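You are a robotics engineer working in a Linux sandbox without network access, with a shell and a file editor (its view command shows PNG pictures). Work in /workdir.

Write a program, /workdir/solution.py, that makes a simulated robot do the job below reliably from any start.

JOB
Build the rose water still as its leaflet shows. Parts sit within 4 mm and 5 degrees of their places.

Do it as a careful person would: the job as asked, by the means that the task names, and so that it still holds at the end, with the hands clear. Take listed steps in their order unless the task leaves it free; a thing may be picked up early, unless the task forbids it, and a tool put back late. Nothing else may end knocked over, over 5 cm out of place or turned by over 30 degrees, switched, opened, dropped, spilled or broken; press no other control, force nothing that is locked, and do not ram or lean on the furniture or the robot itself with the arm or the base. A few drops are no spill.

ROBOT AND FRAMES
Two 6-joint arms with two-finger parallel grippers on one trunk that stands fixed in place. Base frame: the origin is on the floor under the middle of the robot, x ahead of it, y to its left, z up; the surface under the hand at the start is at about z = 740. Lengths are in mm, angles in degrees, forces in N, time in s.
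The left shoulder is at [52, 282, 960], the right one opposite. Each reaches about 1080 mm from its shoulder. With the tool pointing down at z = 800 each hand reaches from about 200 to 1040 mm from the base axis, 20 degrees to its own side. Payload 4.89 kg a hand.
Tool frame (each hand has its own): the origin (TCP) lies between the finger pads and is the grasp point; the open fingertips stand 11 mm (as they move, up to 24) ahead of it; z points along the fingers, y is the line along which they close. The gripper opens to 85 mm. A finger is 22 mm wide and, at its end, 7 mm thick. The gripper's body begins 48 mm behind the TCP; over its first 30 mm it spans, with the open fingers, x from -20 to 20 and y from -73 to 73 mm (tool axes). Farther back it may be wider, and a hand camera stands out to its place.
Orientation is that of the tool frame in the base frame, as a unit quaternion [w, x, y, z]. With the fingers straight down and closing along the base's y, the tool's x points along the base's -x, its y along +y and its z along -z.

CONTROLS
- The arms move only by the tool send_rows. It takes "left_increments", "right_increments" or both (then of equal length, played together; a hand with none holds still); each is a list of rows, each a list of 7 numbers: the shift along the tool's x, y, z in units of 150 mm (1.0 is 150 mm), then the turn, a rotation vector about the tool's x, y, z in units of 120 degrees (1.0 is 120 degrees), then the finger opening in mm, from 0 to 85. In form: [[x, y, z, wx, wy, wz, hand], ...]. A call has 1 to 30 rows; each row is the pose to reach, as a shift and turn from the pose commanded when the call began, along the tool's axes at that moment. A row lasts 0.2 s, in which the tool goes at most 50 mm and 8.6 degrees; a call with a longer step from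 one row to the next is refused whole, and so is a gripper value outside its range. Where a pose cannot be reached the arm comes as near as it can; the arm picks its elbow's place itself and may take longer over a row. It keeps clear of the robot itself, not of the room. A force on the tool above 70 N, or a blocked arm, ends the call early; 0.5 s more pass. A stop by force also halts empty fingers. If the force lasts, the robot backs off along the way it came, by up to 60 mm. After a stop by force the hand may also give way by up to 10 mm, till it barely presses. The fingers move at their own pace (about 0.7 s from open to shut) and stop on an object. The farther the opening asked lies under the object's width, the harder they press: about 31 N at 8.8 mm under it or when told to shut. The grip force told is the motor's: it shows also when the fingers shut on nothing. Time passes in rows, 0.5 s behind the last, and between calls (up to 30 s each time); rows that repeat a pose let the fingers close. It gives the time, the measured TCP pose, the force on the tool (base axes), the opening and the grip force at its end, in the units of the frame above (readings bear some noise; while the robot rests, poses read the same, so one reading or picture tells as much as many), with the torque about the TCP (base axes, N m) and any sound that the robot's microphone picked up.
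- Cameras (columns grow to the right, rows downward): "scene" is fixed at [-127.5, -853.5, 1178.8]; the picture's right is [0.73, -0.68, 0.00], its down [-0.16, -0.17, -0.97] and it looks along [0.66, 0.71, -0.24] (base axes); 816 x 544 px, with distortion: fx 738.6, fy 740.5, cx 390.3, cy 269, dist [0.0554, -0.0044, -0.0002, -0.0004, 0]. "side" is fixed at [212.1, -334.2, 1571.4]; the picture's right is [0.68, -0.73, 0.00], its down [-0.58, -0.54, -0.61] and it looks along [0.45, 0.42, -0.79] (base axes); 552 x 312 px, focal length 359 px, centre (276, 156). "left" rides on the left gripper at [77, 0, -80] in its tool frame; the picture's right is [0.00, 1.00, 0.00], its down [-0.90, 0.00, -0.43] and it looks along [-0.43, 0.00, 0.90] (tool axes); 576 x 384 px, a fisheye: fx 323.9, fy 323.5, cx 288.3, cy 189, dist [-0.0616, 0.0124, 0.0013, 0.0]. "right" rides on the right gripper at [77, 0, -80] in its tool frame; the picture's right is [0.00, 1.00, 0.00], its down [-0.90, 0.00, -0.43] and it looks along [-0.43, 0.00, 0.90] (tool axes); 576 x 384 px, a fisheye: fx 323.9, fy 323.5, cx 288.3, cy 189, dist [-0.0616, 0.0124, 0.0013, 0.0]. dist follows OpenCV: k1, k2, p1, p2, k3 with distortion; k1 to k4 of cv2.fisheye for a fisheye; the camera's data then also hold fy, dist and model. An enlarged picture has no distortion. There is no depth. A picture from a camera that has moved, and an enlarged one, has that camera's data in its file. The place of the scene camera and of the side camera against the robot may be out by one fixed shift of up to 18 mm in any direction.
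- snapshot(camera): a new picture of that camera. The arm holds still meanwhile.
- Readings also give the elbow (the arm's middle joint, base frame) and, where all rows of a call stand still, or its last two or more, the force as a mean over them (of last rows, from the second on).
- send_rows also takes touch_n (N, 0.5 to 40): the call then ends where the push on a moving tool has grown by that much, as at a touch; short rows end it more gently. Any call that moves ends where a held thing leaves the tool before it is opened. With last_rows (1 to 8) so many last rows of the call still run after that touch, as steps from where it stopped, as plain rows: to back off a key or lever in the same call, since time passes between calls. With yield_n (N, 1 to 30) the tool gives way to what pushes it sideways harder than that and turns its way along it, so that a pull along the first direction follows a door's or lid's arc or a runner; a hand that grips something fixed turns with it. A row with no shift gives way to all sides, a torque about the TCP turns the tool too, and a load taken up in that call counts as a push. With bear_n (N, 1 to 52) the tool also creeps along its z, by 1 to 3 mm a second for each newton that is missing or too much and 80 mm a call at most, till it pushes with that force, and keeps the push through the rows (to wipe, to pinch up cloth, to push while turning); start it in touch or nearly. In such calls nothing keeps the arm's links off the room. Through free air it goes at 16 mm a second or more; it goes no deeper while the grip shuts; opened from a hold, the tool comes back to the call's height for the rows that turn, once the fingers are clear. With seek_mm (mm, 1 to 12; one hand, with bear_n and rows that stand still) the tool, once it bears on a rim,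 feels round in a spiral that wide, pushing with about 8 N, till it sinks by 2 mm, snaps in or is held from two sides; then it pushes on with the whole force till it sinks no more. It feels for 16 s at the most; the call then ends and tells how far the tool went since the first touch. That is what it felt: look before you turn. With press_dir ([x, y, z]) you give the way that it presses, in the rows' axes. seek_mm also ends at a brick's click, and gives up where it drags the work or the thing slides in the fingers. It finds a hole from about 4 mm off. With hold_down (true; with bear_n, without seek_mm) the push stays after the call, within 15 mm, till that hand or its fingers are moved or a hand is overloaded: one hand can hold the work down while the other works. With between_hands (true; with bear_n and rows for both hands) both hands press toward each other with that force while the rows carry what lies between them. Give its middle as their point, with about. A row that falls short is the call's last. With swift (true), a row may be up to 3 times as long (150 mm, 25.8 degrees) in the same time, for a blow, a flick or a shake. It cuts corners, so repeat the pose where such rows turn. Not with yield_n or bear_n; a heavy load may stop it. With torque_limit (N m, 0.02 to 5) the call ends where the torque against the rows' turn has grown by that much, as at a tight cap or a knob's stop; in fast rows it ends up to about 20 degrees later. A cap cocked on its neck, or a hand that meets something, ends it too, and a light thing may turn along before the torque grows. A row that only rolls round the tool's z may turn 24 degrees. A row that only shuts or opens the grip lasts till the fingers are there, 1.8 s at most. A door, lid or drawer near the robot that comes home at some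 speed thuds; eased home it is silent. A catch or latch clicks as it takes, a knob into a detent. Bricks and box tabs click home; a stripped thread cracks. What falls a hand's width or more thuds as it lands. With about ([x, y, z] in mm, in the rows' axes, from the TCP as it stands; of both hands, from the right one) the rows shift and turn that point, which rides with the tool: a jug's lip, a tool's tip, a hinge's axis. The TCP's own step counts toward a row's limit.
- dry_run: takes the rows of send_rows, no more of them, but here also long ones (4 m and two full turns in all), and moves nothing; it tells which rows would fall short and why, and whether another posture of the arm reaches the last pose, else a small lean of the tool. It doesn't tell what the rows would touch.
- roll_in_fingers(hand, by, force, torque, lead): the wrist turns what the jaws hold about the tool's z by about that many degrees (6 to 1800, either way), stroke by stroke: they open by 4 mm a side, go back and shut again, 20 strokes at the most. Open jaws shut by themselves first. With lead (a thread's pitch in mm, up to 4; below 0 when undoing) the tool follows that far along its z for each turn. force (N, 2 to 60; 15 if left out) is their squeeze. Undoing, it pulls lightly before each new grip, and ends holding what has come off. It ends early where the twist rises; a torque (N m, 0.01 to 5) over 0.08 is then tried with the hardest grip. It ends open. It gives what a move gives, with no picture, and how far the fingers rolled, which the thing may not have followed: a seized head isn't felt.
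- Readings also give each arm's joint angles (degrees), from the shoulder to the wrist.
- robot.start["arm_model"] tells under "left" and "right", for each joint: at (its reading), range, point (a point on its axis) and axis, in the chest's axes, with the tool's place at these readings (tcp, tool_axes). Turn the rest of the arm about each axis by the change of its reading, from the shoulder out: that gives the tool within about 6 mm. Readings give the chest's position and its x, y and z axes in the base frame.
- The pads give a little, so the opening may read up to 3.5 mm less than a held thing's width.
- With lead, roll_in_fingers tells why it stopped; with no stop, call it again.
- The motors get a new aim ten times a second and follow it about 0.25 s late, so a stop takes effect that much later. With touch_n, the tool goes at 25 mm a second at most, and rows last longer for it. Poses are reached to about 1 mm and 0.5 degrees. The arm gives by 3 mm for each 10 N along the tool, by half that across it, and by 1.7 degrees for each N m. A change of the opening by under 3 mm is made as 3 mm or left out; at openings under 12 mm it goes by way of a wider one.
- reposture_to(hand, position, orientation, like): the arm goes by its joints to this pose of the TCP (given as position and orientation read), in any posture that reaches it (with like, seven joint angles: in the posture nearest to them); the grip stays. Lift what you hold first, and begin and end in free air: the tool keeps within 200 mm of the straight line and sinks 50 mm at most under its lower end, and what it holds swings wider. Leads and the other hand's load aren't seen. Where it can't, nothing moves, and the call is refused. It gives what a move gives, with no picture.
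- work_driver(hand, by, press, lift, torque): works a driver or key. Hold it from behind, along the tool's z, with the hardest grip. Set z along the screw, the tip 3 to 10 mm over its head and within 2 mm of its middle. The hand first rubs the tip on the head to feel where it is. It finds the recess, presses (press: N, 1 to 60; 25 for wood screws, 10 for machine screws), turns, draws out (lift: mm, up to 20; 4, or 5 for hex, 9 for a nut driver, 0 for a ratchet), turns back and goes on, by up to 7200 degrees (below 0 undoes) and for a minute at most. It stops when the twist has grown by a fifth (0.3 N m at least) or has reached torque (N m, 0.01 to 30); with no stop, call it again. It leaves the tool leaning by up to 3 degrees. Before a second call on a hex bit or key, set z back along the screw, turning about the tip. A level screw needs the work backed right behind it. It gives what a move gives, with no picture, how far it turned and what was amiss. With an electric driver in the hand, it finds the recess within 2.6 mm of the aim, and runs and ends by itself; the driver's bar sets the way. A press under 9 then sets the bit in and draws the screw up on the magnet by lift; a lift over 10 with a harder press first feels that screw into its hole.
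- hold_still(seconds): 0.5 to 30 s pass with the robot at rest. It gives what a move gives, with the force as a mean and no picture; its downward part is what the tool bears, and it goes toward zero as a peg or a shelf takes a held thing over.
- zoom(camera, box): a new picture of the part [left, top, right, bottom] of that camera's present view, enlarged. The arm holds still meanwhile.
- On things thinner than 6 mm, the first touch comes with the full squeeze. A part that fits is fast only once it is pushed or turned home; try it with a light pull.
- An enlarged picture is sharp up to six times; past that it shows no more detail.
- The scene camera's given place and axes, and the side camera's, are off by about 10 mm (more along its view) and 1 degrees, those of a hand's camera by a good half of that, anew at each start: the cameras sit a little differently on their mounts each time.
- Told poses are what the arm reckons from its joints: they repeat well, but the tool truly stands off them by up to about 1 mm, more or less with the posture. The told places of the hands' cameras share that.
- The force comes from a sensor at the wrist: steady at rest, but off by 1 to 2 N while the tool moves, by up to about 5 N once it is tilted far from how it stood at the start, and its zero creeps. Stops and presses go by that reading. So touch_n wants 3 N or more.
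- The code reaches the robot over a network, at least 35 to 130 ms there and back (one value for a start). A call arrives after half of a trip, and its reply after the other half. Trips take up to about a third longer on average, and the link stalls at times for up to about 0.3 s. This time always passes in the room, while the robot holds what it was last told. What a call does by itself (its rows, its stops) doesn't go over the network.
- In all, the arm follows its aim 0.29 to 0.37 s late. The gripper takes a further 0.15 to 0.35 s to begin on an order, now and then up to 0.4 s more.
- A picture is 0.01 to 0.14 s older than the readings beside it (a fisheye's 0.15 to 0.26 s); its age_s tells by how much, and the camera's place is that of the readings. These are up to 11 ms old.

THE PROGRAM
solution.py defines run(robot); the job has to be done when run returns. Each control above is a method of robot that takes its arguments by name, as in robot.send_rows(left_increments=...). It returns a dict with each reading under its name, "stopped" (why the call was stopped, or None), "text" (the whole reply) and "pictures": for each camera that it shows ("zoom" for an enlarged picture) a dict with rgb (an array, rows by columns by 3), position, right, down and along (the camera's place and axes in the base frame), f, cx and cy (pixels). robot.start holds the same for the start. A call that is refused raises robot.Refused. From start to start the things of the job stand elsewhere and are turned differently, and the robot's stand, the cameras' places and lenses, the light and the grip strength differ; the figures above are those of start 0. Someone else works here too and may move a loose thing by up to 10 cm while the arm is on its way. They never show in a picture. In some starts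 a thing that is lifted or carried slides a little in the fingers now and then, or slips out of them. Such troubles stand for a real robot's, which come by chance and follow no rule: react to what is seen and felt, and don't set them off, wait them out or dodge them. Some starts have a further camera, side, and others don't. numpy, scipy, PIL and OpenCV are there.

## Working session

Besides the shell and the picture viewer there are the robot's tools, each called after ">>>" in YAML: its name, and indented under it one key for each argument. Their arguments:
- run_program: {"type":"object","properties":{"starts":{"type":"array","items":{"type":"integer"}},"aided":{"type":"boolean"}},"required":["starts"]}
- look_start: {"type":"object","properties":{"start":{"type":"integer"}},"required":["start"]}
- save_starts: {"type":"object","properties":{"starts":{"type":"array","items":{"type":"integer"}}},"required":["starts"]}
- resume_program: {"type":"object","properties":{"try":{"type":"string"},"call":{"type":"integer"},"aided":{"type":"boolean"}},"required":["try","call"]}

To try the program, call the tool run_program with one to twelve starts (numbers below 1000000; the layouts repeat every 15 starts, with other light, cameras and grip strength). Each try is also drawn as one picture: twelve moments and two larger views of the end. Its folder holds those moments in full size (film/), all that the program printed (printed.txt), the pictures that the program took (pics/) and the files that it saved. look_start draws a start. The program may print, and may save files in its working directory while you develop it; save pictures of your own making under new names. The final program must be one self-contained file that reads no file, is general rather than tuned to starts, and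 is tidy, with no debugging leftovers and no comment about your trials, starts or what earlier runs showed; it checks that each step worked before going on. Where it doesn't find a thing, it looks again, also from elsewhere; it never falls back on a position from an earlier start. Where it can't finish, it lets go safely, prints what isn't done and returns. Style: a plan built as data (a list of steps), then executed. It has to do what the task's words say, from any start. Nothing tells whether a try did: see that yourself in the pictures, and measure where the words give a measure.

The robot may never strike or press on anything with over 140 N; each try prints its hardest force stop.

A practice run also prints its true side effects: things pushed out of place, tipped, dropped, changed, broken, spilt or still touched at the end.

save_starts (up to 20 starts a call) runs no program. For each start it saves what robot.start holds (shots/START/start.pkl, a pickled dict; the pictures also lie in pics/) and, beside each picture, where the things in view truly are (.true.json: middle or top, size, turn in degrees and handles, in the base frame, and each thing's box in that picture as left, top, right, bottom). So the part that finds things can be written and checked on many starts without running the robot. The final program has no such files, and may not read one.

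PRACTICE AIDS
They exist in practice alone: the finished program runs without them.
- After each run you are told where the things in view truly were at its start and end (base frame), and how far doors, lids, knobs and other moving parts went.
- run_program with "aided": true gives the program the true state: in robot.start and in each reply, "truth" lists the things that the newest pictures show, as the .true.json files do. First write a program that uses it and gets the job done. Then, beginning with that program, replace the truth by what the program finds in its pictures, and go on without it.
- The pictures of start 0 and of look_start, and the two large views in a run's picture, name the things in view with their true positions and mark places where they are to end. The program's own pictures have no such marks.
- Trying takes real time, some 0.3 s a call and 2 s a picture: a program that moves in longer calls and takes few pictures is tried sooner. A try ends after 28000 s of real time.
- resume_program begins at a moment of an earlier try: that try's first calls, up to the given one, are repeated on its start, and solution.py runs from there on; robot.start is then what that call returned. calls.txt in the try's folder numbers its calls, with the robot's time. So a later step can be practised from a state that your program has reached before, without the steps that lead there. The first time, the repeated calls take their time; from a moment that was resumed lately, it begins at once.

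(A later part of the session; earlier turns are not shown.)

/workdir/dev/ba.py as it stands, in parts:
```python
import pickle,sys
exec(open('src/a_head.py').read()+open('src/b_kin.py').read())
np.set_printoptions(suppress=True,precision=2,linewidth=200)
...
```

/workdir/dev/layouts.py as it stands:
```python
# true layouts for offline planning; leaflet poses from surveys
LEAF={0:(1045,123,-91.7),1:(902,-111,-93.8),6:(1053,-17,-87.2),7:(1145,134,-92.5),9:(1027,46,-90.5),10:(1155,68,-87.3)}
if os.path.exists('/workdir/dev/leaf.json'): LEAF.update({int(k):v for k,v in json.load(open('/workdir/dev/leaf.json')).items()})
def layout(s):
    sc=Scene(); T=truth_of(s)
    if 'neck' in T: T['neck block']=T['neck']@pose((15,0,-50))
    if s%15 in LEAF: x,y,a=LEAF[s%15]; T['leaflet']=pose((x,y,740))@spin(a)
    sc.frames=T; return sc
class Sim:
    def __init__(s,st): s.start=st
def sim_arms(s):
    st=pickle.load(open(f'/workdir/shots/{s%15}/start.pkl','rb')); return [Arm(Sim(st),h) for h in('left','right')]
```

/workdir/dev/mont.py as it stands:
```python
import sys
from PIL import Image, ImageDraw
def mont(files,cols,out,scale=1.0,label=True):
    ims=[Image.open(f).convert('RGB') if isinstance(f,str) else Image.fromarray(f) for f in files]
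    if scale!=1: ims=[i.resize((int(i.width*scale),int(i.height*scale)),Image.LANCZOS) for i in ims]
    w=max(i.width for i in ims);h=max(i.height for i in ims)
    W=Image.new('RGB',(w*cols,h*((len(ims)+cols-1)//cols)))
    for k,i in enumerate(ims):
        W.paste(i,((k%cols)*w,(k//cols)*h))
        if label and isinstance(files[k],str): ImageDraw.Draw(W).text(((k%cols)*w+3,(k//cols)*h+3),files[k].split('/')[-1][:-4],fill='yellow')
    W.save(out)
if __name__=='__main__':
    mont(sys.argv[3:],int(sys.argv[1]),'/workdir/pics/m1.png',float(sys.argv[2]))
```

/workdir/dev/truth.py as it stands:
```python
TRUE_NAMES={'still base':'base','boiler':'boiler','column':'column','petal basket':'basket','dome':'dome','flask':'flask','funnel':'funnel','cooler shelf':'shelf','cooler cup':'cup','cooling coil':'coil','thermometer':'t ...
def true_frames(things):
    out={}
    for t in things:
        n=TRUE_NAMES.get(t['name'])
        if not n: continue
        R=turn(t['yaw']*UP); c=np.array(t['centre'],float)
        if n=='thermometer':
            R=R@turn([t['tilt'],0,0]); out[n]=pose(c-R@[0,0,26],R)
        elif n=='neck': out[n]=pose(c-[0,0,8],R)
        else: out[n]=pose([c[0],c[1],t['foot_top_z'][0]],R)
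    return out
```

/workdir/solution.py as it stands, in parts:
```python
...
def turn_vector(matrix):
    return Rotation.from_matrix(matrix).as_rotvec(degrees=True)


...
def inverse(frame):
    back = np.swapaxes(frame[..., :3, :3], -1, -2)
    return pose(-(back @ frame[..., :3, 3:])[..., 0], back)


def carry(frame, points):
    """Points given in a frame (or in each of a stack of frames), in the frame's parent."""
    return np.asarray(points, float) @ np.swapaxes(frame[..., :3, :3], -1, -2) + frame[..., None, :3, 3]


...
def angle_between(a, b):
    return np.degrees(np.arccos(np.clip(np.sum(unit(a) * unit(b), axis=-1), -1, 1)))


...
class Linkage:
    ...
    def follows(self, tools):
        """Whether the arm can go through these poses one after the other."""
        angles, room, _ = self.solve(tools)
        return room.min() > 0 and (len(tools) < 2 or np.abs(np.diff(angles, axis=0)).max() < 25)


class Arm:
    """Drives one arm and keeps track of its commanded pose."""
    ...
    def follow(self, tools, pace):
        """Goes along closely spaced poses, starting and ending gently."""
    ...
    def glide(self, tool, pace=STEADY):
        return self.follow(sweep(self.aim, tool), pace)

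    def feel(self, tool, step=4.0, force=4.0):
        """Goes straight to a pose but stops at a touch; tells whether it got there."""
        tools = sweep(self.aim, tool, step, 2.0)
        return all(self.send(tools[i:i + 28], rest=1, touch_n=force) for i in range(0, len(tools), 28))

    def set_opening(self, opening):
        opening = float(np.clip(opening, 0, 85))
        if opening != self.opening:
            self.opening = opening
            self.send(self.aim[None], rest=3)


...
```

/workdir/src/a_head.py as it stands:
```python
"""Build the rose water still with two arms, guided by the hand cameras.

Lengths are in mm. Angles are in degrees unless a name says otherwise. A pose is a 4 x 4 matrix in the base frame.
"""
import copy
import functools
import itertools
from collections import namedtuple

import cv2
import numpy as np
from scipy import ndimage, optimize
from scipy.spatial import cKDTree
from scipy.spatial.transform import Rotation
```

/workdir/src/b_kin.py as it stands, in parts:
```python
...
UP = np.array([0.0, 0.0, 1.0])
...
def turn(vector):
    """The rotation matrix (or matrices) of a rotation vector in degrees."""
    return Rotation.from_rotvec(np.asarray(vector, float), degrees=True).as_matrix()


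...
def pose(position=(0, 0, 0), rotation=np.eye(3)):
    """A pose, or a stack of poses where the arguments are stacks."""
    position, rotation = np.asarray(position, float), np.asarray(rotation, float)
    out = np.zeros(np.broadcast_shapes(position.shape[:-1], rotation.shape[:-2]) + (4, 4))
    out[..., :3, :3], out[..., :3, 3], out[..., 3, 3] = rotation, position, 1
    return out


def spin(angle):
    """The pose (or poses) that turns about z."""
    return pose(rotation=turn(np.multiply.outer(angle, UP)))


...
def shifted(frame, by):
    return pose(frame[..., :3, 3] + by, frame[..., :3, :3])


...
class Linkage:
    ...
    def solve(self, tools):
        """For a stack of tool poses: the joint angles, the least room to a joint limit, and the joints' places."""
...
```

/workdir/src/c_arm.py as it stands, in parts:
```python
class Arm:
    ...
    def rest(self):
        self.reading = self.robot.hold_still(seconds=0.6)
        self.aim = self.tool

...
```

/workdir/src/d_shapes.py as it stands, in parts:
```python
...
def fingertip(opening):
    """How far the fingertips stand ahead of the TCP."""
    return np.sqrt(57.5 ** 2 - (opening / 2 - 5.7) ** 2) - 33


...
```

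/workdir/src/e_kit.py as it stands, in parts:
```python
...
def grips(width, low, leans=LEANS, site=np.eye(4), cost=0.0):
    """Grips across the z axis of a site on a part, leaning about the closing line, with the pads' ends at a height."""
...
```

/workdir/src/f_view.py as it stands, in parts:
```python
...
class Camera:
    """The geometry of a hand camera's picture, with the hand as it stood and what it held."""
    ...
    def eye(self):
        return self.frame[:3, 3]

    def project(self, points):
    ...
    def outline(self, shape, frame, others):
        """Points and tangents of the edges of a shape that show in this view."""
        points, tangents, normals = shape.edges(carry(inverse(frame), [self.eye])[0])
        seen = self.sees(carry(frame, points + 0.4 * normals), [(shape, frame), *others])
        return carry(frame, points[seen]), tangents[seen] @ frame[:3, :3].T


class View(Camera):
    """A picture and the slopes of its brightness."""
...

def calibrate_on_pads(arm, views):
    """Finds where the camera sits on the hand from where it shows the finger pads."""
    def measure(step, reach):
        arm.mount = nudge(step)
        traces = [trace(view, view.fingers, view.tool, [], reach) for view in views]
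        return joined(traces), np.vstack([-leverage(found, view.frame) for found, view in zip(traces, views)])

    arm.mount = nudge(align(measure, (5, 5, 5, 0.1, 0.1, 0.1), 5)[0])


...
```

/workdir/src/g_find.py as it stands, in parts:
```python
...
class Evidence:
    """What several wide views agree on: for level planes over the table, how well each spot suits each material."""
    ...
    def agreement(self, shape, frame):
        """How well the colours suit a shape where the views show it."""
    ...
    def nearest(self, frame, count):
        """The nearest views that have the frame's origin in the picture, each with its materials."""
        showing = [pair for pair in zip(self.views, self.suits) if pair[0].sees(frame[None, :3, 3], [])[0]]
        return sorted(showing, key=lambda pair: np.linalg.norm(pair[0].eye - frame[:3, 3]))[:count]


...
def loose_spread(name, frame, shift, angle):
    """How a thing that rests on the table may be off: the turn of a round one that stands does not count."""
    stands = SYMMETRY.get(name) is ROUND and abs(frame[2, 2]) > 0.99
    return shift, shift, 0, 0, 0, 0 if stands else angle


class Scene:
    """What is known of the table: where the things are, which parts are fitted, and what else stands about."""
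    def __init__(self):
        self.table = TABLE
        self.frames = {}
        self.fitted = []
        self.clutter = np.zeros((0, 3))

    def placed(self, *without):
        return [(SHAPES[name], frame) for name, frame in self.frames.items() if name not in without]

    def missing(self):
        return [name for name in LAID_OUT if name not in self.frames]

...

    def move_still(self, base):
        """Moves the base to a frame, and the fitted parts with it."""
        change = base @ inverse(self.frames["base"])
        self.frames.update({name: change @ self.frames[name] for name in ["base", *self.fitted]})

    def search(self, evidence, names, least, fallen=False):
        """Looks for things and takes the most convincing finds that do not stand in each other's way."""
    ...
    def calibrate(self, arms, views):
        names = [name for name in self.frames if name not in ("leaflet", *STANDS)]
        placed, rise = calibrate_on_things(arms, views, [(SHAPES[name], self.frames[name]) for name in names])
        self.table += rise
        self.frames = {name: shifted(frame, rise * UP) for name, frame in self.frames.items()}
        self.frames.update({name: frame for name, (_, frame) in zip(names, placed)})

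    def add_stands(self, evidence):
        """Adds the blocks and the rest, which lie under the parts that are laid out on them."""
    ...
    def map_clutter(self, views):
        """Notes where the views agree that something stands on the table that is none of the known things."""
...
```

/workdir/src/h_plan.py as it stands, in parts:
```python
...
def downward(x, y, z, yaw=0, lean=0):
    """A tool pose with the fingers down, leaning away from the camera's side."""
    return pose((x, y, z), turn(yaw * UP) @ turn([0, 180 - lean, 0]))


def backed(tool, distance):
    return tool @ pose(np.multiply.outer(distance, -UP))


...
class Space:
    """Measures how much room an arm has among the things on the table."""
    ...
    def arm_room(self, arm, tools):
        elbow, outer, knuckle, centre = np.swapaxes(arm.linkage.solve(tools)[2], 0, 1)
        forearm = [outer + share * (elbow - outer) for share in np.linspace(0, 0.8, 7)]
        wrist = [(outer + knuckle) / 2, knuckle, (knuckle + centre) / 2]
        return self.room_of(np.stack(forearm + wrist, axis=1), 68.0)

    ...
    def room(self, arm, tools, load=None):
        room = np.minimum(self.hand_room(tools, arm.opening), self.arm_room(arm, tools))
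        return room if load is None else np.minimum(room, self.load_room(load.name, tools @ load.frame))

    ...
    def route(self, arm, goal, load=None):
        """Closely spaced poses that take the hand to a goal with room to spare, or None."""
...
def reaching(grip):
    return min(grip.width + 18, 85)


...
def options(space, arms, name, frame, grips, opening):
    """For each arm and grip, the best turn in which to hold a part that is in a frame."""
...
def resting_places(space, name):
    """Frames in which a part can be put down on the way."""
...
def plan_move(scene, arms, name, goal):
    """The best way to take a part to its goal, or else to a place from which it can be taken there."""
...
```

```bash
cd /workdir && cat > dev/t13.py <<'E'
exec(open('dev/common.py').read()); exec(open('dev/layouts.py').read())
for s in (7,14):
    sc=layout(s); arms=sim_arms(s); a=arms[0]
    for st in PLAN[:9]: sc.frames[st.part]=sc.goal(st)
    goal=sc.goal(PLAN[9])
    for x in (-30,-5,30):
      for about in (0,180):
        for lean in (-30,0,30):
          row=[]
          for roll in range(-20,21,5):
            g=grips(11.4,-8,(lean,),pose((x,0,27.5),turn([roll,0,0]))@spin(about))[0]
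            p=sc.frames['neck']@g.tool; q=goal@g.tool
            r=a.linkage.solve(np.array([p,shifted(p,40*UP),q,shifted(q,40*UP)]))[1]
            row.append('%3d/%3d'%(r[:2].min(),r[2:].min()))
          if about==0: print(s,x,about,'%3d'%lean,' '.join(row))
print(a.linkage.upper,a.linkage.fore,a.linkage.offset,a.linkage.wrist,a.linkage.reach,a.linkage.root)
E
python3 dev/t13.py
```

```text
7 -30 0 -30 -16/ 30 -16/ 30 -16/ 25 -16/ 16 -16/  2  -2/-16  11/-16  20/-16  25/-16
7 -30 0   0 -16/ 31 -16/ 22   5/ 11  17/-16  27/-16  34/-16  40/-16  46/-16  51/-16
7 -30 0  30  19/ 10  27/ -7  29/-16  30/-16  31/-16  32/-16  33/-16  34/-16  35/-16
7 -5 0 -30 -16/ 29 -16/ 30 -16/ 26 -16/ 17 -16/  3 -16/-16   0/-16  12/-16  20/-16
7 -5 0   0 -16/ 33 -16/ 25  -7/ 14  11/ -2  22/-16  30/-16  37/-16  42/-16  47/-16
7 -5 0  30  15/ 16  24/  3  29/-16  30/-16  31/-16  32/-16  34/-16  35/-16  36/-16
7 30 0 -30 -16/ 29 -16/ 29 -16/ 27 -16/ 18 -16/  5 -16/-16 -16/-16  -7/-16   8/-16
7 30 0   0 -16/ 36 -16/ 28 -16/ 18  -1/  4  13/-16  23/-16  30/-16  37/-16  42/-16
7 30 0  30   9/ 22  19/ 12  27/ -3  30/-16  32/-16  33/-16  34/-16  36/-16  37/-16
14 -30 0 -30 -16/ 25 -16/ 16 -16/  2 -16/-16 -16/-16 -16/-16  -2/-16  12/-16  21/-16
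14 -30 0   0 -16/ 22 -16/ 11 -16/-11 -16/-16 -16/-16   5/-16  19/-16  28/-16  35/-16
14 -30 0  30 -16/  8 -16/-16 -16/-16 -16/-16   0/-16  14/-16  24/-16  29/-16  28/-16
14 -5 0 -30 -16/ 24 -16/ 15 -16/  1 -16/-16 -16/-16 -16/-16 -16/-16   7/-16  17/-16
14 -5 0   0 -16/ 24 -16/ 13 -16/ -5 -16/-16 -16/-16   2/-16  16/-16  26/-16  33/-16
14 -5 0  30 -16/ 12 -16/ -2 -16/-16 -16/-16  -1/-16  14/-16  23/-16  29/-16  29/-16
14 30 0 -30 -16/ 23 -16/ 14 -16/ -1 -16/-16 -16/-16 -16/-16 -16/-16  -3/-16  11/-16
14 30 0   0 -16/ 25 -16/ 14 -16/ -2 -16/-16 -16/-16  -6/-16  12/-16  23/-16  31/-16
14 30 0  30 -16/ 16 -16/  4 -16/-16 -16/-16  -3/-16  12/-16  22/-16  30/-16  29/-16
425.01916945977297 391.98237341838586 133.94592 100.07065 241.96971000000002 [ 60.2 419.9 960.1]
```

```bash
cd /workdir && cat > src/i_job.py <<'E'


# ---------------------------------------------------------------------------------------------------- the job

TRIES = 7
SURVEY_HEIGHT = 1090.0
# Where the left hand looks from (x, y, yaw, lean); the right hand mirrors it.
STATIONS = [(480, 420, 0, 0), (760, 440, 10, 0), (700, 150, 90, 0), (560, 250, -10, 25), (720, 330, -90, 0),
            (780, 110, -10, 0), (470, 100, 0, -5)]
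MORE_STATIONS = [(420, 260, 20, -15), (600, 500, 60, 0), (880, 420, 10, 15), (880, 200, -10, 15), (620, 20, 45, 0),
                 (600, 300, -50, 0)]
PAD_BOX = [168, 144, 408, 384]
LEAST_SUPPORT = {"flask": 0.2, "thermometer": 0.2}
SEATING_FORCE = 8.0


class Setback(Exception):
    """Something did not go as planned."""


def expect(condition, complaint):
    if not condition:
        raise Setback(complaint)


def gap(first, second):
    """The distance and the angle between two poses."""
    step = inverse(first) @ second
    return np.linalg.norm(step[:3, 3]), np.linalg.norm(turn_vector(step[:3, :3]))


class Job:
    def __init__(self, robot):
        self.robot, self.scene = robot, Scene()
        self.arms = [Arm(robot, hand) for hand in ("left", "right")]
        self.cameras = {arm: Camera(robot.start["pictures"][arm.hand], arm) for arm in self.arms}

    # ------------------------------------------------------------------------------------------------ moving

    def move(self, arm, goal):
        if max(gap(arm.aim, goal)) > 0.4:
            tools = Space(self.scene).route(arm, goal, arm.load)
            expect(tools is not None, f"no free way for the {arm.hand} hand")
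            arrived = arm.follow(tools, Arm.STEADY if arm.load else Arm.FAST)
            self.check_hold(arm)
            expect(arrived, f"the {arm.hand} hand was stopped on its way")

    def park(self, arm):
        self.move(arm, downward(450, 650 * arm.linkage.side, 1100))

    def travel(self, arm, goal):
        for other in self.arms:
            if other is not arm:
                self.park(other)
        self.move(arm, goal)

    def hover(self, arm, tool):
        """The pose, back along the fingers, from which the hand comes to a tool pose."""
        tools = backed(tool, HOVERS)
        fine = (arm.linkage.solve(tools)[1] > 1) & (Space(self.scene).arm_room(arm, tools) > 2)
        return tools[np.argmax(fine) if fine.any() else -1]

    def check_hold(self, arm):
        if arm.load and arm.width < arm.opening + 2:
            name, arm.load = arm.load.name, None
            raise Setback(f"the {name} slipped out of the fingers")

    # ------------------------------------------------------------------------------------------------ looking

    def wide_view(self, arm):
        return View(self.robot.snapshot(camera=arm.hand)["pictures"][arm.hand], arm, arm.load)

    def close_view(self, arm, things):
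        """An enlarged picture that holds the (shape, frame) things."""
        arm.rest()
        camera = self.cameras[arm].at(arm.tool)
        at = camera.project(np.vstack([carry(frame, shape.points[::7]) for shape, frame in things]))
        at = np.clip(at, 0, camera.size)
        size = np.clip(np.ptp(at, axis=0).max() + 50, 96, camera.size.min())
        corner = np.clip((at.min(axis=0) + at.max(axis=0) - size) / 2, 0, camera.size - size)
        box = [int(edge) for edge in (*corner, *(corner + size))]
        return View(self.robot.zoom(camera=arm.hand, box=box)["pictures"]["zoom"], arm)

    def tour(self, arm, stations):
        views = []
        for x, y, yaw, lean in stations:
            tool = downward(x, y * arm.linkage.side, SURVEY_HEIGHT, yaw * arm.linkage.side, lean)
            if arm.linkage.follows(tool[None]) and Space(self.scene).room(arm, tool[None], arm.load)[0] > 20:
                self.travel(arm, tool)
                views.append(self.wide_view(arm))
        return views

    def survey(self):
        """Finds the kit, and with it how the cameras sit on the hands."""
        scene, wide, pads = self.scene, [], []
        for arm in self.arms:
            arm.glide(shifted(arm.aim, max(SURVEY_HEIGHT - arm.aim[2, 3], 0) * UP))
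        for arm in self.arms:
            wide += self.tour(arm, STATIONS)
            for opening in (50, 20):
                arm.set_opening(opening)
                pads.append(View(self.robot.zoom(camera=arm.hand, box=PAD_BOX)["pictures"]["zoom"], arm))
            arm.set_opening(85)
            calibrate_on_pads(arm, [view for view in wide + pads if view.arm is arm])
        for names, least in (["base"], 0.12), (LAID_OUT, 0.3):
            scene.search(Evidence(wide, [], scene.table), [name for name in scene.missing() if name in names], least)
            scene.calibrate(self.arms, wide)
        scene.complete(wide)

    def look_around(self, name, near):
        """Looks over the table from more and more places till a thing is found."""
        views = []
        arms = [arm for arm in self.arms if arm.load] or sorted(self.arms, key=lambda arm: -arm.linkage.side * near[1])
        for stations, arm in itertools.product((STATIONS, MORE_STATIONS), arms):
            if not arm.load:
                arm.set_opening(85)
            views += self.tour(arm, stations)
            self.scene.review(views)
            self.scene.complete(views)
            if name in self.scene.frames:
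                return
        raise Setback(f"the {name} is nowhere to be seen")

    def sight_part(self, arm, name, shift):
        """Takes a close look at a loose part and notes exactly where it is."""
        shape, frame = SHAPES[name], self.scene.frames[name]
        view = self.close_view(arm, [(shape, frame)])
        spreads = [loose_spread(name, frame, size, size) for size in (1.5, shift)]
        found = best_fit(shape, frame, [view], self.scene.placed(name), spreads)
        if found.support < LEAST_SUPPORT.get(name, 0.28):
            self.scene.forget(name)
            raise Setback(f"the {name} is not where it was seen")
        self.scene.frames[name] = found.frame

    def sight_load(self, arm, view):
        """Notes how the held part sits in the fingers."""
        name, frame = arm.load.name, view.tool @ arm.load.frame
        pads = backed(view.tool, PAD_DEPTH - fingertip(arm.width))
        spreads = (0.8, 0.3, 0.8, 0.4, 1, 0.4), (2, 0.4, 2.5, 1.5, 4, 1), (4, 0.5, 5, 3, 12, 2)
        found = best_fit(SHAPES[name], frame, [view], self.scene.placed(), spreads, pads)
        arm.load = Load(name, inverse(view.tool) @ found.frame)

    def sight_seats(self, arm, step, view):
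        """Notes exactly where the still and the step's seats are."""
        scene, held = self.scene, [(SHAPES[arm.load.name], view.tool @ arm.load.frame)]
        found = best_fit(SHAPES["base"], scene.frames["base"], [view], scene.placed("base", *scene.fitted) + held,
                         [(1, 1, 0, 0, 0, 0.4), (5, 5, 0, 0, 0, 3)], riders=scene.riders())
        if found.support < 0.25:
            scene.forget("base")
            raise Setback("the still is not where it was seen")
        scene.move_still(found.frame)
        for seat in {joint.seat for joint in step.joints} - {"base"}:
            scene.frames[seat] = fit(SHAPES[seat], scene.frames[seat], [view], scene.placed(seat) + held,
                                     (0.7, 0.7, 0, 0, 0, 0)).frame

    def vantage(self, arm, step, hover):
        """The pose near the hover from which the camera sees most of the step's seats."""
        scene = self.scene
        offsets = np.array(list(itertools.product((0, -25, 25, -50, 50), (0, -25, 25, -50, 50), (0, 20))), float)
        tools = shifted(hover, offsets)
        fine = (arm.linkage.solve(tools)[1] > 1) & (Space(scene).room(arm, tools, arm.load) > 10)
        fine[0] = True
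        counts = np.ones((len(tools), len(step.joints)))
        for i, (j, joint) in itertools.product(np.flatnonzero(fine), enumerate(step.joints)):
            frame = scene.frames[joint.seat]
            points = self.cameras[arm].at(tools[i]).outline(SHAPES[joint.seat], frame, scene.placed(joint.seat))[0]
            counts[i, j] += np.sum(np.linalg.norm(points - carry(frame, [joint.seat_point]), axis=1) < 55)
        scores = (counts / counts.max(axis=0)).min(axis=1) - np.linalg.norm(offsets, axis=1) / 200
        return tools[np.argmax(np.where(fine, scores, -np.inf))]

    # ------------------------------------------------------------------------------------------------ handling

    def pick(self, name, move):
        arm, scene, hold = move.arm, self.scene, move.turn @ move.grip.tool
        planned = scene.frames[name] @ hold
        arm.set_opening(reaching(move.grip))
        self.travel(arm, self.hover(arm, planned))
        self.sight_part(arm, name, 6)
        expect(max(gap(planned, scene.frames[name] @ hold)) < 8, f"the {name} has moved")
        above = self.hover(arm, scene.frames[name] @ hold)
        try:
            expect(arm.glide(above) and arm.feel(scene.frames[name] @ hold), f"the hand met something by the {name}")
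            self.sight_part(arm, name, 4)
            distance, angle = gap(arm.aim, scene.frames[name] @ hold)
            if distance > 1 or angle > 1.5:
                expect(arm.feel(scene.frames[name] @ hold), f"the hand met something by the {name}")
            arm.set_opening(move.grip.width - 10)
            expect(-4 < arm.width - move.grip.width < 2.5, f"the fingers did not close on the {name} as they should")
        except Setback:
            arm.set_opening(reaching(move.grip))
            arm.glide(above, Arm.SLOW)
            raise
        frame = scene.frames.pop(name)
        scene.last_seen[name], arm.load = frame, Load(name, inverse(hold))
        lifted = arm.glide(shifted(arm.aim, Space(scene).lift(name, frame) * UP), Arm.SLOW)
        self.check_hold(arm)
        expect(lifted, f"the {name} does not come free")

    def orient(self, arm, goal):
        """The turn of the held part, among those that look the same, that suits the arm best at a goal."""
        name, grip = arm.load.name, Grip(inverse(arm.load.frame), arm.width, 0)
        best = options(Space(self.scene), [arm], name, goal, [grip], releasing)[0]
        expect(np.isfinite(best.cost), f"the {name} cannot be put in its place as it is held")
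        return best.turn

    def lower(self, arm, frame, slack):
        """Lowers the held part into a frame till it bears, and tells how far above the frame it stopped."""
        tool = frame @ inverse(arm.load.frame)
        arm.feel(shifted(tool, -slack * UP), 2.0, SEATING_FORCE)
        self.check_hold(arm)
        return arm.tool[2, 3] - tool[2, 3]

    def release(self, arm, frame):
        name, arm.load = arm.load.name, None
        self.scene.frames[name] = frame
        arm.set_opening(arm.width + 11)
        arm.glide(self.hover(arm, arm.aim), Arm.SLOW)

    def put_down(self, arm, target):
        """Puts the held part down on the table."""
        frame = target @ self.orient(arm, target)
        self.travel(arm, shifted(frame, 30 * UP) @ inverse(arm.load.frame))
        self.sight_load(arm, self.close_view(arm, [(SHAPES[arm.load.name], arm.tool @ arm.load.frame)]))
        self.lower(arm, frame, 10)
        self.release(arm, frame)

    def insert(self, arm, step):
        """Fits the held part to the still."""
        scene, name = self.scene, step.part
        about = self.orient(arm, scene.goal(step))
        lift = Space(scene).lift(name, scene.goal(step) @ about) * UP

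        def hover():
            return shifted(scene.goal(step) @ about, lift) @ inverse(arm.load.frame)

        for _ in range(3):
            before = hover()
            self.travel(arm, self.vantage(arm, step, before))
            view = self.close_view(arm, [(SHAPES[name], arm.tool @ arm.load.frame), (SHAPES[name], scene.goal(step))])
            self.sight_load(arm, view)
            self.sight_seats(arm, step, view)
            if max(gap(before, hover())) < 4:
                break
        self.move(arm, hover())
        arm.rest()
        if self.lower(arm, scene.goal(step) @ about, 4) > 2.5:
            arm.glide(hover(), Arm.SLOW)
            raise Setback(f"the {name} did not go home")
        self.release(arm, scene.goal(step) @ about)
        self.confirm(arm, step)

    def confirm(self, arm, step):
        """Looks whether the step's part sits in its place."""
        scene, name = self.scene, step.part
        shape, frame = SHAPES[name], scene.frames[name]
        view = self.close_view(arm, [(shape, frame)])
        found = best_fit(shape, frame, [view], scene.placed(name), [(0.7, 0.7, 0.7, 0.5, 0.5, 0), (2, 2, 3, 4, 4, 0)])
        if found.support < LEAST_SUPPORT.get(name, 0.28) - 0.05:
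            scene.forget(name)
            raise Setback(f"the {name} is not in its place")
        scene.fitted.append(name)

    def carry_out(self, step):
        scene, name = self.scene, step.part
        holder = next((arm for arm in self.arms if arm.load), None)
        for thing in ["base"] if holder else ["base", name]:
            if thing not in scene.frames:
                self.look_around(thing, scene.last_seen.get(thing, np.eye(4))[:3, 3])
        if not holder:
            move = plan_move(scene, self.arms, name, scene.goal(step))
            expect(np.isfinite(move.cost), f"the {name} cannot be reached")
            self.pick(name, move)
            holder = move.arm
            if move.target is not None:
                return self.put_down(holder, move.target)
        self.insert(holder, step)

    def withdraw(self):
        """Puts down what the hands still hold and takes them out of the way."""
        for arm in self.arms:
            try:
                if arm.load:
                    self.put_down(arm, resting_places(Space(self.scene), arm.load.name)[0])
                self.park(arm)
            except Setback as setback:
                print(f"While withdrawing: {setback}.")

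    def build(self, plan):
        self.survey()
        tries = Counter()
        while True:
            step = next((step for step in plan if step.part not in self.scene.fitted), None)
            if step is None or tries[step.part] >= TRIES:
                return
            tries[step.part] += 1
            try:
                self.carry_out(step)
            except Setback as setback:
                print(f"Setback: {setback}.")


def run(robot):
    job = Job(robot)
    try:
        job.build(PLAN)
    except (Setback, robot.Refused) as trouble:
        print(f"Cannot go on: {trouble}.")
    job.withdraw()
    left = [step.part for step in PLAN if step.part not in job.scene.fitted]
    print(f"Not fitted: {', '.join(left)}." if left else "The still is built.")
E
python3 - <<'E'
def sub(path, old, new):
    s=open(path).read(); assert s.count(old)==1,(path,old,s.count(old)); open(path,'w').write(s.replace(old,new))
sub('src/a_head.py','from collections import namedtuple','from collections import Counter, namedtuple')
sub('src/f_view.py','''def calibrate_on_pads''','''def best_fit(shape, frame, views, others, spreads, pivot=None, riders=()):
    """The fit with the least of some growing spreads, unless a greater one suits the edges clearly better."""
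    fits = [fit(shape, frame, views, others, spread, pivot, riders) for spread in spreads]
    return fits[np.argmax([found.support - 0.03 * i for i, found in enumerate(fits)])]


def calibrate_on_pads''')
sub('src/g_find.py','''        self.frames = {}
''','''        self.frames, self.last_seen = {}, {}
''')
sub('src/g_find.py','''    def move_still(self, base):
        """Moves the base to a frame, and the fitted parts with it."""
        change = base @ inverse(self.frames["base"])
        self.frames.update({name: change @ self.frames[name] for name in ["base", *self.fitted]})
''','''    def riders(self):
        return [(SHAPES[name], self.frames[name]) for name in self.fitted]

    def move_still(self, base):
        """Moves the base to a frame, and the fitted parts with it."""
        change = base @ inverse(self.frames["base"])
        self.frames.update({name: change @ self.frames[name] for name in ["base", *self.fitted]})

    def forget(self, name):
        self.last_seen[name] = self.frames.pop(name)

    def review(self, views):
        """Forgets the loose parts that the views do not show where they were."""
        evidence = Evidence(views, [], self.table)
        for name in [name for name in GRIPS if name in self.frames and name not in self.fitted]:
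            shape, frame = SHAPES[name], self.frames[name]
            near = [view for view, _ in evidence.nearest(frame, 4)]
            if len(near) > 2:
                found = fit(shape, frame, near, self.placed(name), loose_spread(name, frame, 2, 2))
                if found.support * min(evidence.agreement(shape, found.frame) / 0.65, 1) < 0.2:
                    self.forget(name)

    def complete(self, views):
        """Looks for what is missing, and for what else stands on the table."""
        evidence = Evidence(views, self.placed(), self.table)
        held = [view.load.name for view in views if view.load]
        self.search(evidence, [name for name in self.missing() if name not in held], 0.2, fallen=bool(self.last_seen))
        self.add_stands(evidence)
        self.map_clutter(views)
''')
E
cat > dev/hooks.py <<'E'


# ======================================================================== development hooks (not in the final file)
import pickle as _pk, time as _tm, traceback as _tb
_S = dict(job=None, truth={}, n=0, t0=_tm.time(), log=[], time=0.0)
np.set_printoptions(suppress=True, precision=1, linewidth=200)
def _say(*a): print('[%4.0f]' % _S['time'], *a, flush=True)
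class _Robot:
    def __init__(s, r): s.r = r; s.start = r.start; s.Refused = r.Refused; s.take(r.start); s.calls = 0
    def take(s, d):
        _S['time'] = d.get('time', _S['time'])
        if d.get('truth'):
            old = dict(_S['truth']); _S['truth'].update(true_frames(d['truth'])); _S['raw'] = {**_S.get('raw', {}), **{t['name']: t for t in d['truth']}}
    def __getattr__(s, k):
        f = getattr(s.r, k)
        def g(**kw):
            d = f(**kw); s.take(d); s.calls += 1
            if d.get('stopped') and 'touch_n' not in kw: _say('   STOPPED', k, d['stopped'], 'call', s.calls)
            if d.get('sound') or d.get('sounds'): _say('   SOUND', d.get('sound') or d.get('sounds'))
            _S['last'] = d
            return d
        return g
def _err(name, frame):
    t = _S.get('raw', {}).get({v: k for k, v in TRUE_NAMES.items()}.get(name))
    if not t: return ''
    return 'err %s' % (carry(frame, [SHAPES[name].middle])[0] - t['centre'])
def _name(shape): return next((k for k, v in SHAPES.items() if v is shape), '?')
def _draw(view, things, others):
    im = view.rgb.copy()
    for shape, frame in things:
        P, T = view.outline(shape, frame, [p for p in list(things) + list(others) if p[0] is not shape])
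        for u in view.project(P): cv2.circle(im, tuple(np.round(u * 16).astype(int)), 14, (0, 255, 0), -1, cv2.LINE_AA, 4)
    return im
def best_fit(shape, frame, views, others, spreads, pivot=None, riders=(), _orig=best_fit):
    fits = []
    global fit
    f0 = fit
    def spy(*a, **k): fits.append(f0(*a, **k)); return fits[-1]
    fit = spy
    try: found = _orig(shape, frame, views, others, spreads, pivot, riders)
    finally: fit = f0
    name = _name(shape); _S['n'] += 1; mid = [shape.middle]
    import sys; who = sys._getframe(1).f_code.co_name
    _say('   fit%03d %-11s %-6s sup %s n%d d%s a%.1f %s' % (_S['n'], who, name[:6], '/'.join('%.2f%s' % (f.support, '*' * (f is found)) for f in fits), found.count,
         (carry(found.frame, mid) - carry(frame, mid))[0], gap(frame, found.frame)[1], _err(name, found.frame)))
    ch = found.frame @ inverse(frame)
    cv2.imwrite('fit%03d_%s.jpg' % (_S['n'], name), _draw(views[0], [(shape, found.frame)] + [(s, ch @ f) for s, f in riders], others)[..., ::-1])
    _S['log'].append(dict(n=_S['n'], who=who, name=name, frame=frame, views=[v._rec for v in views], others=[(_name(s), f) for s, f in others], spreads=spreads, pivot=pivot,
                          riders=[(_name(s), f) for s, f in riders], found=tuple(found), truth=_S.get('raw')))
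    return found
def _vinit(self, picture, arm, load=None, _orig=View.__init__):
    _orig(self, picture, arm, load)
    self._rec = dict(pic={k: v for k, v in picture.items()}, tool=arm.tool, width=arm.width, hand=arm.hand, mount=arm.mount, load=tuple(load) if load else None)
View.__init__ = _vinit
def _note(self, name, q, finds):
    rival = max([a for a, n, f in finds if n == name and np.linalg.norm(f[:3, 3] - self.frames[name][:3, 3]) > 12] + [0])
    _say('   found %s %.2f/%.2f at %s %s' % (name, q, rival, self.frames[name][:3, 3], _err(name, self.frames[name])))
Scene.note = _note
def _wrap(cls, name, before=None, after=None):
    f = getattr(cls, name)
    def g(self, *a, **k):
        if before: before(self, *a, **k)
        r = f(self, *a, **k)
        if after: after(self, r, *a, **k)
        return r
    setattr(cls, name, g)
_wrap(Job, 'pick', lambda j, n, m: _say('PICK', n, m.arm.hand, 'cost %.1f' % m.cost, 'tilt %.0f' % angle_between((j.scene.frames[n] @ m.turn @ m.grip.tool)[:3, 2], -UP), 'call', j.robot.calls, 'real %.0f' % (_tm.time() - _S['t0'])),
      lambda j, r, n, m: _say('   held width %.1f force' % m.arm.width, m.arm.force))
_wrap(Job, 'lower', None, lambda j, r, arm, *a: _say('   lower: %.1f above, force' % r, arm.force, _S['last'].get('stopped'), 'call', j.robot.calls))
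_wrap(Job, 'look_around', lambda j, n, *a: _say('LOOK AROUND', n, 'call', j.robot.calls))
_wrap(Job, 'survey', None, lambda j, r: _say('surveyed: table %.1f missing' % j.scene.table, j.scene.missing(), 'clutter', len(j.scene.clutter)))
_wrap(Scene, 'complete', lambda s, views: _S['log'].append(dict(who='complete', views=[v._rec for v in views], scene=copy.deepcopy(s.__dict__), truth=_S.get('raw'))))
def run(robot, _orig=run):
    try: _orig(_Robot(robot))
    except Exception: _tb.print_exc(); print(_tb.format_exc())
    _say('end real %.0f' % (_tm.time() - _S['t0']))
    _pk.dump(_S['log'], open('log.pkl', 'wb'))
E
cat > dev/build.sh <<'E'
#!/bin/bash
cd /workdir
cat src/*.py > solution.py
if [ "$1" != final ]; then (echo; cat dev/truth.py dev/hooks.py) >> solution.py; fi
python3 -c "import ast;ast.parse(open('solution.py').read())" && wc -l solution.py
E
chmod +x dev/build.sh; dev/build.sh; python3 -m pyflakes solution.py 2>/dev/null | head
```

```text
1626 solution.py
```

>>> run_program:
  starts: [0,1,3]
  aided: true

```text
start 0: the program ran to its end; ended at 615 s after 290 calls; force stops 0; side effects: st coil is still touched; picture: runs/010_start0/film.png
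truly, at the start (base frame, mm): still base middle [747.0, 101.0, 798.0], turned -78.0 degrees; boiler middle [559.0, 336.0, 772.0], turned -79.0 degrees; column middle [688.0, 404.0, 764.0], turned -94.0 degrees; petal basket middle [564.0, 151.0, 765.0], turned 56.0 degrees; dome middle [677.0, 301.0, 769.0], turned -76.0 degrees; flask middle [903.0, 134.0, 767.0], turned -128.0 degrees; funnel middle [629.0, -248.0, 755.0], turned 135.0 degrees; cooler shelf middle [629.0, -132.0, 756.0], turned -107.0 degrees; cooler cup middle [542.0, -21.0, 768.0], turned -58.0 degrees; cooling coil middle [889.0, -134.0, 804.0], turned -94.0 degrees; thermometer middle [822.0, -114.0, 750.0], turned -5.0 degrees; swan neck middle [862.0, 370.0, 798.0], turned -105.0 degrees; shelf rest middle [629.0, -132.0, 746.0], turned -107.0 degrees; neck block middle [858.0, 356.0, 765.0], turned -105.0 degrees; coil block middle [887.0, -162.0, 761.0], turned -94.0 degrees; tray middle [620.0, -685.0, 754.0], turned -90.0 degrees
truly, at the end (base frame, mm): still base middle [747.0, 101.0, 798.0], turned -78.0 degrees; boiler middle [734.0, 161.0, 800.0], turned -94.0 degrees; column middle [735.0, 162.0, 849.0], turned -124.0 degrees; petal basket middle [735.0, 162.0, 861.0], turned 57.0 degrees; dome middle [735.0, 162.0, 894.0], turned -91.0 degrees; flask middle [762.0, 34.0, 781.0], turned -98.0 degrees; funnel middle [762.0, 34.0, 812.0], turned 165.0 degrees; cooler shelf middle [762.0, 34.0, 844.0], turned -78.0 degrees; cooler cup middle [762.0, 35.0, 905.0], turned -28.0 degrees; cooling coil middle [764.0, 36.0, 924.0], turned -78.0 degrees; thermometer middle [824.0, -114.0, 750.0], turned -5.0 degrees; swan neck middle [862.0, 370.0, 798.0], turned -105.0 degrees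; shelf rest middle [629.0, -132.0, 746.0], turned -107.0 degrees; coil block middle [887.0, -162.0, 761.0], turned -94.0 degrees; still leaflet middle [1047.0, 122.0, 873.0], turned -91.0 degrees; neck block middle [858.0, 356.0, 765.0], turned -105.0 degrees
 along as the tool got call 256
Setback: the coil did not go home.
[ 555]    fit047 sight_load  coil   sup 0.64*/0.66/0.66 n93 d[-0.3 -0.1  0.2] a0.6 err [-0.2  0.2  0.4]
[ 555]    fit048 sight_seats base   sup 0.28*/0.28 n274 d[-0.1 -0.1 -0. ] a0.0 err [ 1.1 -0.   0.9]
[ 562]    lower: 19.2 above, force [-2.1  0.7  1.4] stopped in row 19 (right hand): the force on the tool changed by as much as was asked; the commanded pose now lies on the row's line, as far along as the tool got call 263
Setback: the coil did not go home.
[ 568]    fit049 sight_load  coil   sup 0.69*/0.70/0.67 n93 d[-0.2  0.  -0.2] a0.2 err [-0.7  0.1 -0.4]
[ 568]    fit050 sight_seats base   sup 0.37*/0.38 n379 d[-0.   0.2 -0. ] a0.1 err [1.1 0.2 0.9]
[ 576]    lower: 19.1 above, force [-2.   0.5  0.7] stopped in row 20 (right hand): the force on the tool changed by as much as was asked; the commanded pose now lies on the row's line, as far along as the tool got call 270
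Setback: the coil did not go home.
[ 580]    fit051 sight_load  coil   sup 0.69*/0.70/0.69 n93 d[-0.1 -0.2 -0. ] a0.2 err [-0.8  0.1 -0.2]
[ 580]    fit052 sight_seats base   sup 0.38*/0.39 n391 d[ 0.1 -0.1 -0. ] a0.1 err [1.2 0.2 0.9]
[ 586]    lower: 19.5 above, force [-1.3  0.9  1. ] stopped in row 20 (right hand): the force on the tool changed by as much as was asked; the commanded pose now lies on the row's line, as far along as the tool got call 275
Setback: the coil did not go home.
[ 592]    fit053 sight_load  coil   sup 0.64*/0.65/0.63 n94 d[-0.3 -0.3 -0.2] a0.2 err [-0.3  0.1 -0.6]
[ 592]    fit054 sight_seats base   sup 0.26*/0.23 n274 d[-0.  -0.5 -0. ] a0.2 err [ 1.2 -0.3  0.9]
[ 599]    lower: 19.4 above, force [-1.3  0.8  1.7] stopped in row 19 (right hand): the force on the tool changed by as much as was asked; the commanded pose now lies on the row's line, as far along as the tool got call 282
Setback: the coil did not go home.
[ 605]    fit055 sight_load  coil   sup 0.65*/0.67/0.69 n98 d[-0.1  0.5 -0.2] a0.1 err [-0.4  0.3  0.2]
[ 605]    fit056 sight_seats base   sup 0.37*/0.37 n386 d[-0.2  0.5 -0. ] a0.2 err [1.  0.2 0.9]
[ 612]    lower: 19.1 above, force [-2.3  0.4  1.4] stopped in row 19 (right hand): the force on the tool changed by as much as was asked; the commanded pose now lies on the row's line, as far along as the tool got call 289
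Setback: the coil did not go home.
While withdrawing: the coil cannot be put in its place as it is held.
Not fitted: coil, neck, thermometer.
[ 615] end real 728

start 1: the program ran to its end; ended at 599 s after 283 calls; force stops 0; side effects: st coil is still touched; picture: runs/010_start1/film.png
truly, at the start (base frame, mm): still base middle [619.0, -12.0, 798.0], turned -88.0 degrees; boiler middle [524.0, 226.0, 772.0], turned 16.0 degrees; column middle [388.0, 299.0, 764.0], turned -59.0 degrees; petal basket middle [909.0, 219.0, 765.0], turned 144.0 degrees; dome middle [691.0, 401.0, 769.0], turned 66.0 degrees; flask middle [418.0, 29.0, 767.0], turned -21.0 degrees; funnel middle [493.0, -87.0, 755.0], turned -71.0 degrees; cooler shelf middle [679.0, -386.0, 756.0], turned -121.0 degrees; cooler cup middle [415.0, -151.0, 768.0], turned -44.0 degrees; cooling coil middle [708.0, -227.0, 804.0], turned -57.0 degrees; thermometer middle [549.0, -377.0, 750.0], turned -167.0 degrees; swan neck middle [687.0, 259.0, 798.0], turned -87.0 degrees; coil block middle [723.0, -251.0, 761.0], turned -57.0 degrees; shelf rest middle [679.0, -386.0, 746.0], turned -121.0 degrees; neck block middle [687.0, 244.0, 765.0], turned -87.0 degrees; still leaflet middle [903.0, -111.0, 873.0], turned -94.0 degrees
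truly, at the end (base frame, mm): still base middle [619.0, -12.0, 798.0], turned -88.0 degrees; boiler middle [617.0, 50.0, 800.0], turned 1.0 degrees; column middle [617.0, 50.0, 849.0], turned -59.0 degrees; petal basket middle [617.0, 50.0, 861.0], turned 129.0 degrees; dome middle [617.0, 49.0, 894.0], turned 36.0 degrees; flask middle [622.0, -79.0, 781.0], turned -51.0 degrees; funnel middle [622.0, -79.0, 812.0], turned -86.0 degrees; cooler shelf middle [621.0, -80.0, 844.0], turned -88.0 degrees; cooler cup middle [621.0, -80.0, 904.0], turned -42.0 degrees; cooling coil middle [620.0, -79.0, 923.0], turned -41.0 degrees; thermometer middle [549.0, -377.0, 750.0], turned -167.0 degrees; swan neck middle [687.0, 259.0, 798.0], turned -87.0 degrees; coil block middle [723.0, -251.0, 761.0], turned -57.0 degrees; still leaflet middle [903.0, -111.0, 873.0], turned -94.0 degrees; end cap middle [490.0, 615.0, 747.0], turned -90.0 degrees; bush middle [490.0, 670.0, 744.0], turned -90.0 degrees
 as the tool got call 250
Setback: the coil did not go home.
[ 541]    fit047 sight_load  coil   sup 0.80*/0.79/0.80 n87 d[ 0.1 -0.3  0.2] a0.1 err [-0.8  0.4 -0.4]
[ 541]    fit048 sight_seats base   sup 0.36*/0.36 n287 d[-0.4 -0.1 -0. ] a0.3 err [-1.1  0.5 -0.4]
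[ 548]    lower: 19.9 above, force [ 0.6 -0.8  0.8] stopped in row 19 (right hand): the force on the tool changed by as much as was asked; the commanded pose now lies on the row's line, as far along as the tool got call 256
Setback: the coil did not go home.
[ 552]    fit049 sight_load  coil   sup 0.73*/0.74/0.76 n95 d[ 0.2  0.3 -0.1] a0.1 err [-1.2 -0.2 -0.7]
[ 552]    fit050 sight_seats base   sup 0.37*/0.35 n291 d[-0.1  0.1 -0. ] a0.1 err [-1.1  0.6 -0.4]
[ 559]    lower: 19.6 above, force [ 0.8 -1.   0.5] stopped in row 19 (right hand): the force on the tool changed by as much as was asked; the commanded pose now lies on the row's line, as far along as the tool got call 262
Setback: the coil did not go home.
[ 565]    fit051 sight_load  coil   sup 0.71*/0.73/0.74 n97 d[-0.2  0.1 -0.4] a0.2 err [-1.2  0.4 -0.9]
[ 565]    fit052 sight_seats base   sup 0.41*/0.40 n372 d[-0.1 -0.  -0. ] a0.1 err [-1.2  0.5 -0.4]
[ 572]    lower: 19.9 above, force [ 0.7 -0.9 -0.1] stopped in row 19 (right hand): the force on the tool changed by as much as was asked; the commanded pose now lies on the row's line, as far along as the tool got call 269
Setback: the coil did not go home.
[ 576]    fit053 sight_load  coil   sup 0.75*/0.76/0.75 n97 d[0.1 0.2 0.1] a0.1 err [-0.8 -0.4 -0.5]
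[ 576]    fit054 sight_seats base   sup 0.43*/0.43 n382 d[ 0.1  0.1 -0. ] a0.0 err [-1.1  0.6 -0.4]
[ 582]    lower: 20.5 above, force [ 0.4 -1.3  0.4] stopped in row 18 (right hand): the force on the tool changed by as much as was asked; the commanded pose now lies on the row's line, as far along as the tool got call 274
Setback: the coil did not go home.
[ 588]    fit055 sight_load  coil   sup 0.73*/0.73/0.73 n97 d[-0.2 -0.1  0.1] a0.1 err [-1.1 -0.  -0.8]
[ 588]    fit056 sight_seats base   sup 0.39*/0.36 n288 d[ 0.5  0.1 -0. ] a0.3 err [-0.6  0.7 -0.4]
[ 597]    lower: 20.0 above, force [ 0.4 -1.   0.8] stopped in row 19 (right hand): the force on the tool changed by as much as was asked; the commanded pose now lies on the row's line, as far along as the tool got call 282
Setback: the coil did not go home.
While withdrawing: the coil cannot be put in its place as it is held.
Not fitted: coil, neck, thermometer.
[ 599] end real 701

start 3: the program ran to its end; ended at 605 s after 284 calls; force stops 0; side effects: none; picture: runs/010_start3/film.png
truly, at the start (base frame, mm): still base middle [875.0, 139.0, 798.0], turned -88.0 degrees; boiler middle [725.0, 301.0, 772.0], turned -96.0 degrees; column middle [842.0, 363.0, 764.0], turned 9.0 degrees; petal basket middle [883.0, 537.0, 765.0], turned -63.0 degrees; dome middle [793.0, 466.0, 769.0], turned -101.0 degrees; flask middle [657.0, -30.0, 767.0], turned -126.0 degrees; funnel middle [706.0, 78.0, 755.0], turned 7.0 degrees; cooler shelf middle [805.0, -199.0, 756.0], turned -101.0 degrees; cooler cup middle [613.0, 58.0, 768.0], turned -84.0 degrees; cooling coil middle [916.0, -78.0, 804.0], turned -88.0 degrees; thermometer middle [711.0, 161.0, 750.0], turned -130.0 degrees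; swan neck middle [991.0, 449.0, 798.0], turned -90.0 degrees; shelf rest middle [805.0, -199.0, 746.0], turned -101.0 degrees; drive gear middle [815.0, 695.0, 774.0], turned -90.0 degrees; coil block middle [917.0, -106.0, 761.0], turned -88.0 degrees; end cap middle [740.0, 765.0, 747.0], turned -90.0 degrees
truly, at the end (base frame, mm): still base middle [875.0, 139.0, 798.0], turned -88.0 degrees; boiler middle [873.0, 201.0, 800.0], turned -96.0 degrees; column middle [874.0, 201.0, 849.0], turned 9.0 degrees; petal basket middle [874.0, 200.0, 861.0], turned -78.0 degrees; dome middle [874.0, 201.0, 894.0], turned -116.0 degrees; flask middle [877.0, 71.0, 781.0], turned -96.0 degrees; funnel middle [878.0, 71.0, 812.0], turned 7.0 degrees; cooler shelf middle [877.0, 72.0, 844.0], turned -88.0 degrees; cooler cup middle [592.0, 19.0, 768.0], turned 180.0 degrees; cooling coil middle [591.0, 1.0, 764.0], turned -179.0 degrees; thermometer middle [711.0, 161.0, 750.0], turned -130.0 degrees; swan neck middle [991.0, 449.0, 798.0], turned -90.0 degrees; tray middle [720.0, -635.0, 754.0], turned -90.0 degrees
.2  0.3  1. ] stopped in row 22 (right hand): the force on the tool changed by as much as was asked; the commanded pose now lies on the row's line, as far along as the tool got call 247
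Setback: the coil did not go home.
[ 527]    fit047 sight_load  coil   sup 0.55*/0.57/0.56 n108 d[-0.3  0.1  0.1] a0.3 err [-0.1  0.8 -0.7]
[ 527]    fit048 sight_seats base   sup 0.41*/0.41 n520 d[-0.5  0.3 -0. ] a0.4 err [0.4 1.2 0.5]
[ 535]    lower: 14.1 above, force [0.1 0.4 1.5] stopped in row 23 (right hand): the force on the tool changed by as much as was asked; the commanded pose now lies on the row's line, as far along as the tool got call 253
Setback: the coil did not go home.
[ 538]    fit049 sight_load  coil   sup 0.54*/0.54/0.54 n104 d[ 0.1 -0.4 -0.1] a0.2 err [ 0.5  0.7 -0.6]
[ 538]    fit050 sight_seats base   sup 0.41*/0.41 n545 d[-0.3 -0.4 -0. ] a0.3 err [0.1 0.8 0.5]
[ 547]    lower: 13.5 above, force [0.3 0.2 1.6] stopped in row 23 (right hand): the force on the tool changed by as much as was asked; the commanded pose now lies on the row's line, as far along as the tool got call 259
Setback: the coil did not go home.
[ 552]    fit051 sight_load  coil   sup 0.54*/0.56/0.56 n101 d[ 0.2 -0.2  0.1] a0.3 err [-0.2  0.3 -0.4]
[ 552]    fit052 sight_seats base   sup 0.40*/0.40 n570 d[ 0.3 -0.2 -0. ] a0.3 err [0.4 0.6 0.5]
[ 560]    lower: 13.9 above, force [-0.4  0.2  1.4] stopped in row 22 (right hand): the force on the tool changed by as much as was asked; the commanded pose now lies on the row's line, as far along as the tool got call 266
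Setback: the coil did not go home.
[ 564]    fit053 sight_load  coil   sup 0.55*/0.56/0.58 n102 d[-0.2 -0.  -0.1] a0.0 err [-0.5  0.2  0. ]
[ 564]    fit054 sight_seats base   sup 0.41*/0.41 n528 d[-0.3  0.2 -0. ] a0.2 err [0.1 0.8 0.5]
[ 572]    lower: 13.8 above, force [0.  0.6 0.2] stopped in row 23 (right hand): the force on the tool changed by as much as was asked; the commanded pose now lies on the row's line, as far along as the tool got call 272
Setback: the coil did not go home.
[ 588]    fit055 sight_load  coil   sup 0.56*/0.58/0.58 n100 d[ 0.1 -0.1 -0.1] a0.3 err [-0.2 -0.1  0.2]
[ 592]    lower: -0.4 above, force [-2.1 -0.1 -0.8] stopped in row 19 (right hand): the force on the tool changed by as much as was asked; the commanded pose now lies on the row's line, as far along as the tool got call 279
While withdrawing: the right hand was stopped on its way.
Not fitted: coil, neck, thermometer.
[ 605] end real 763
```

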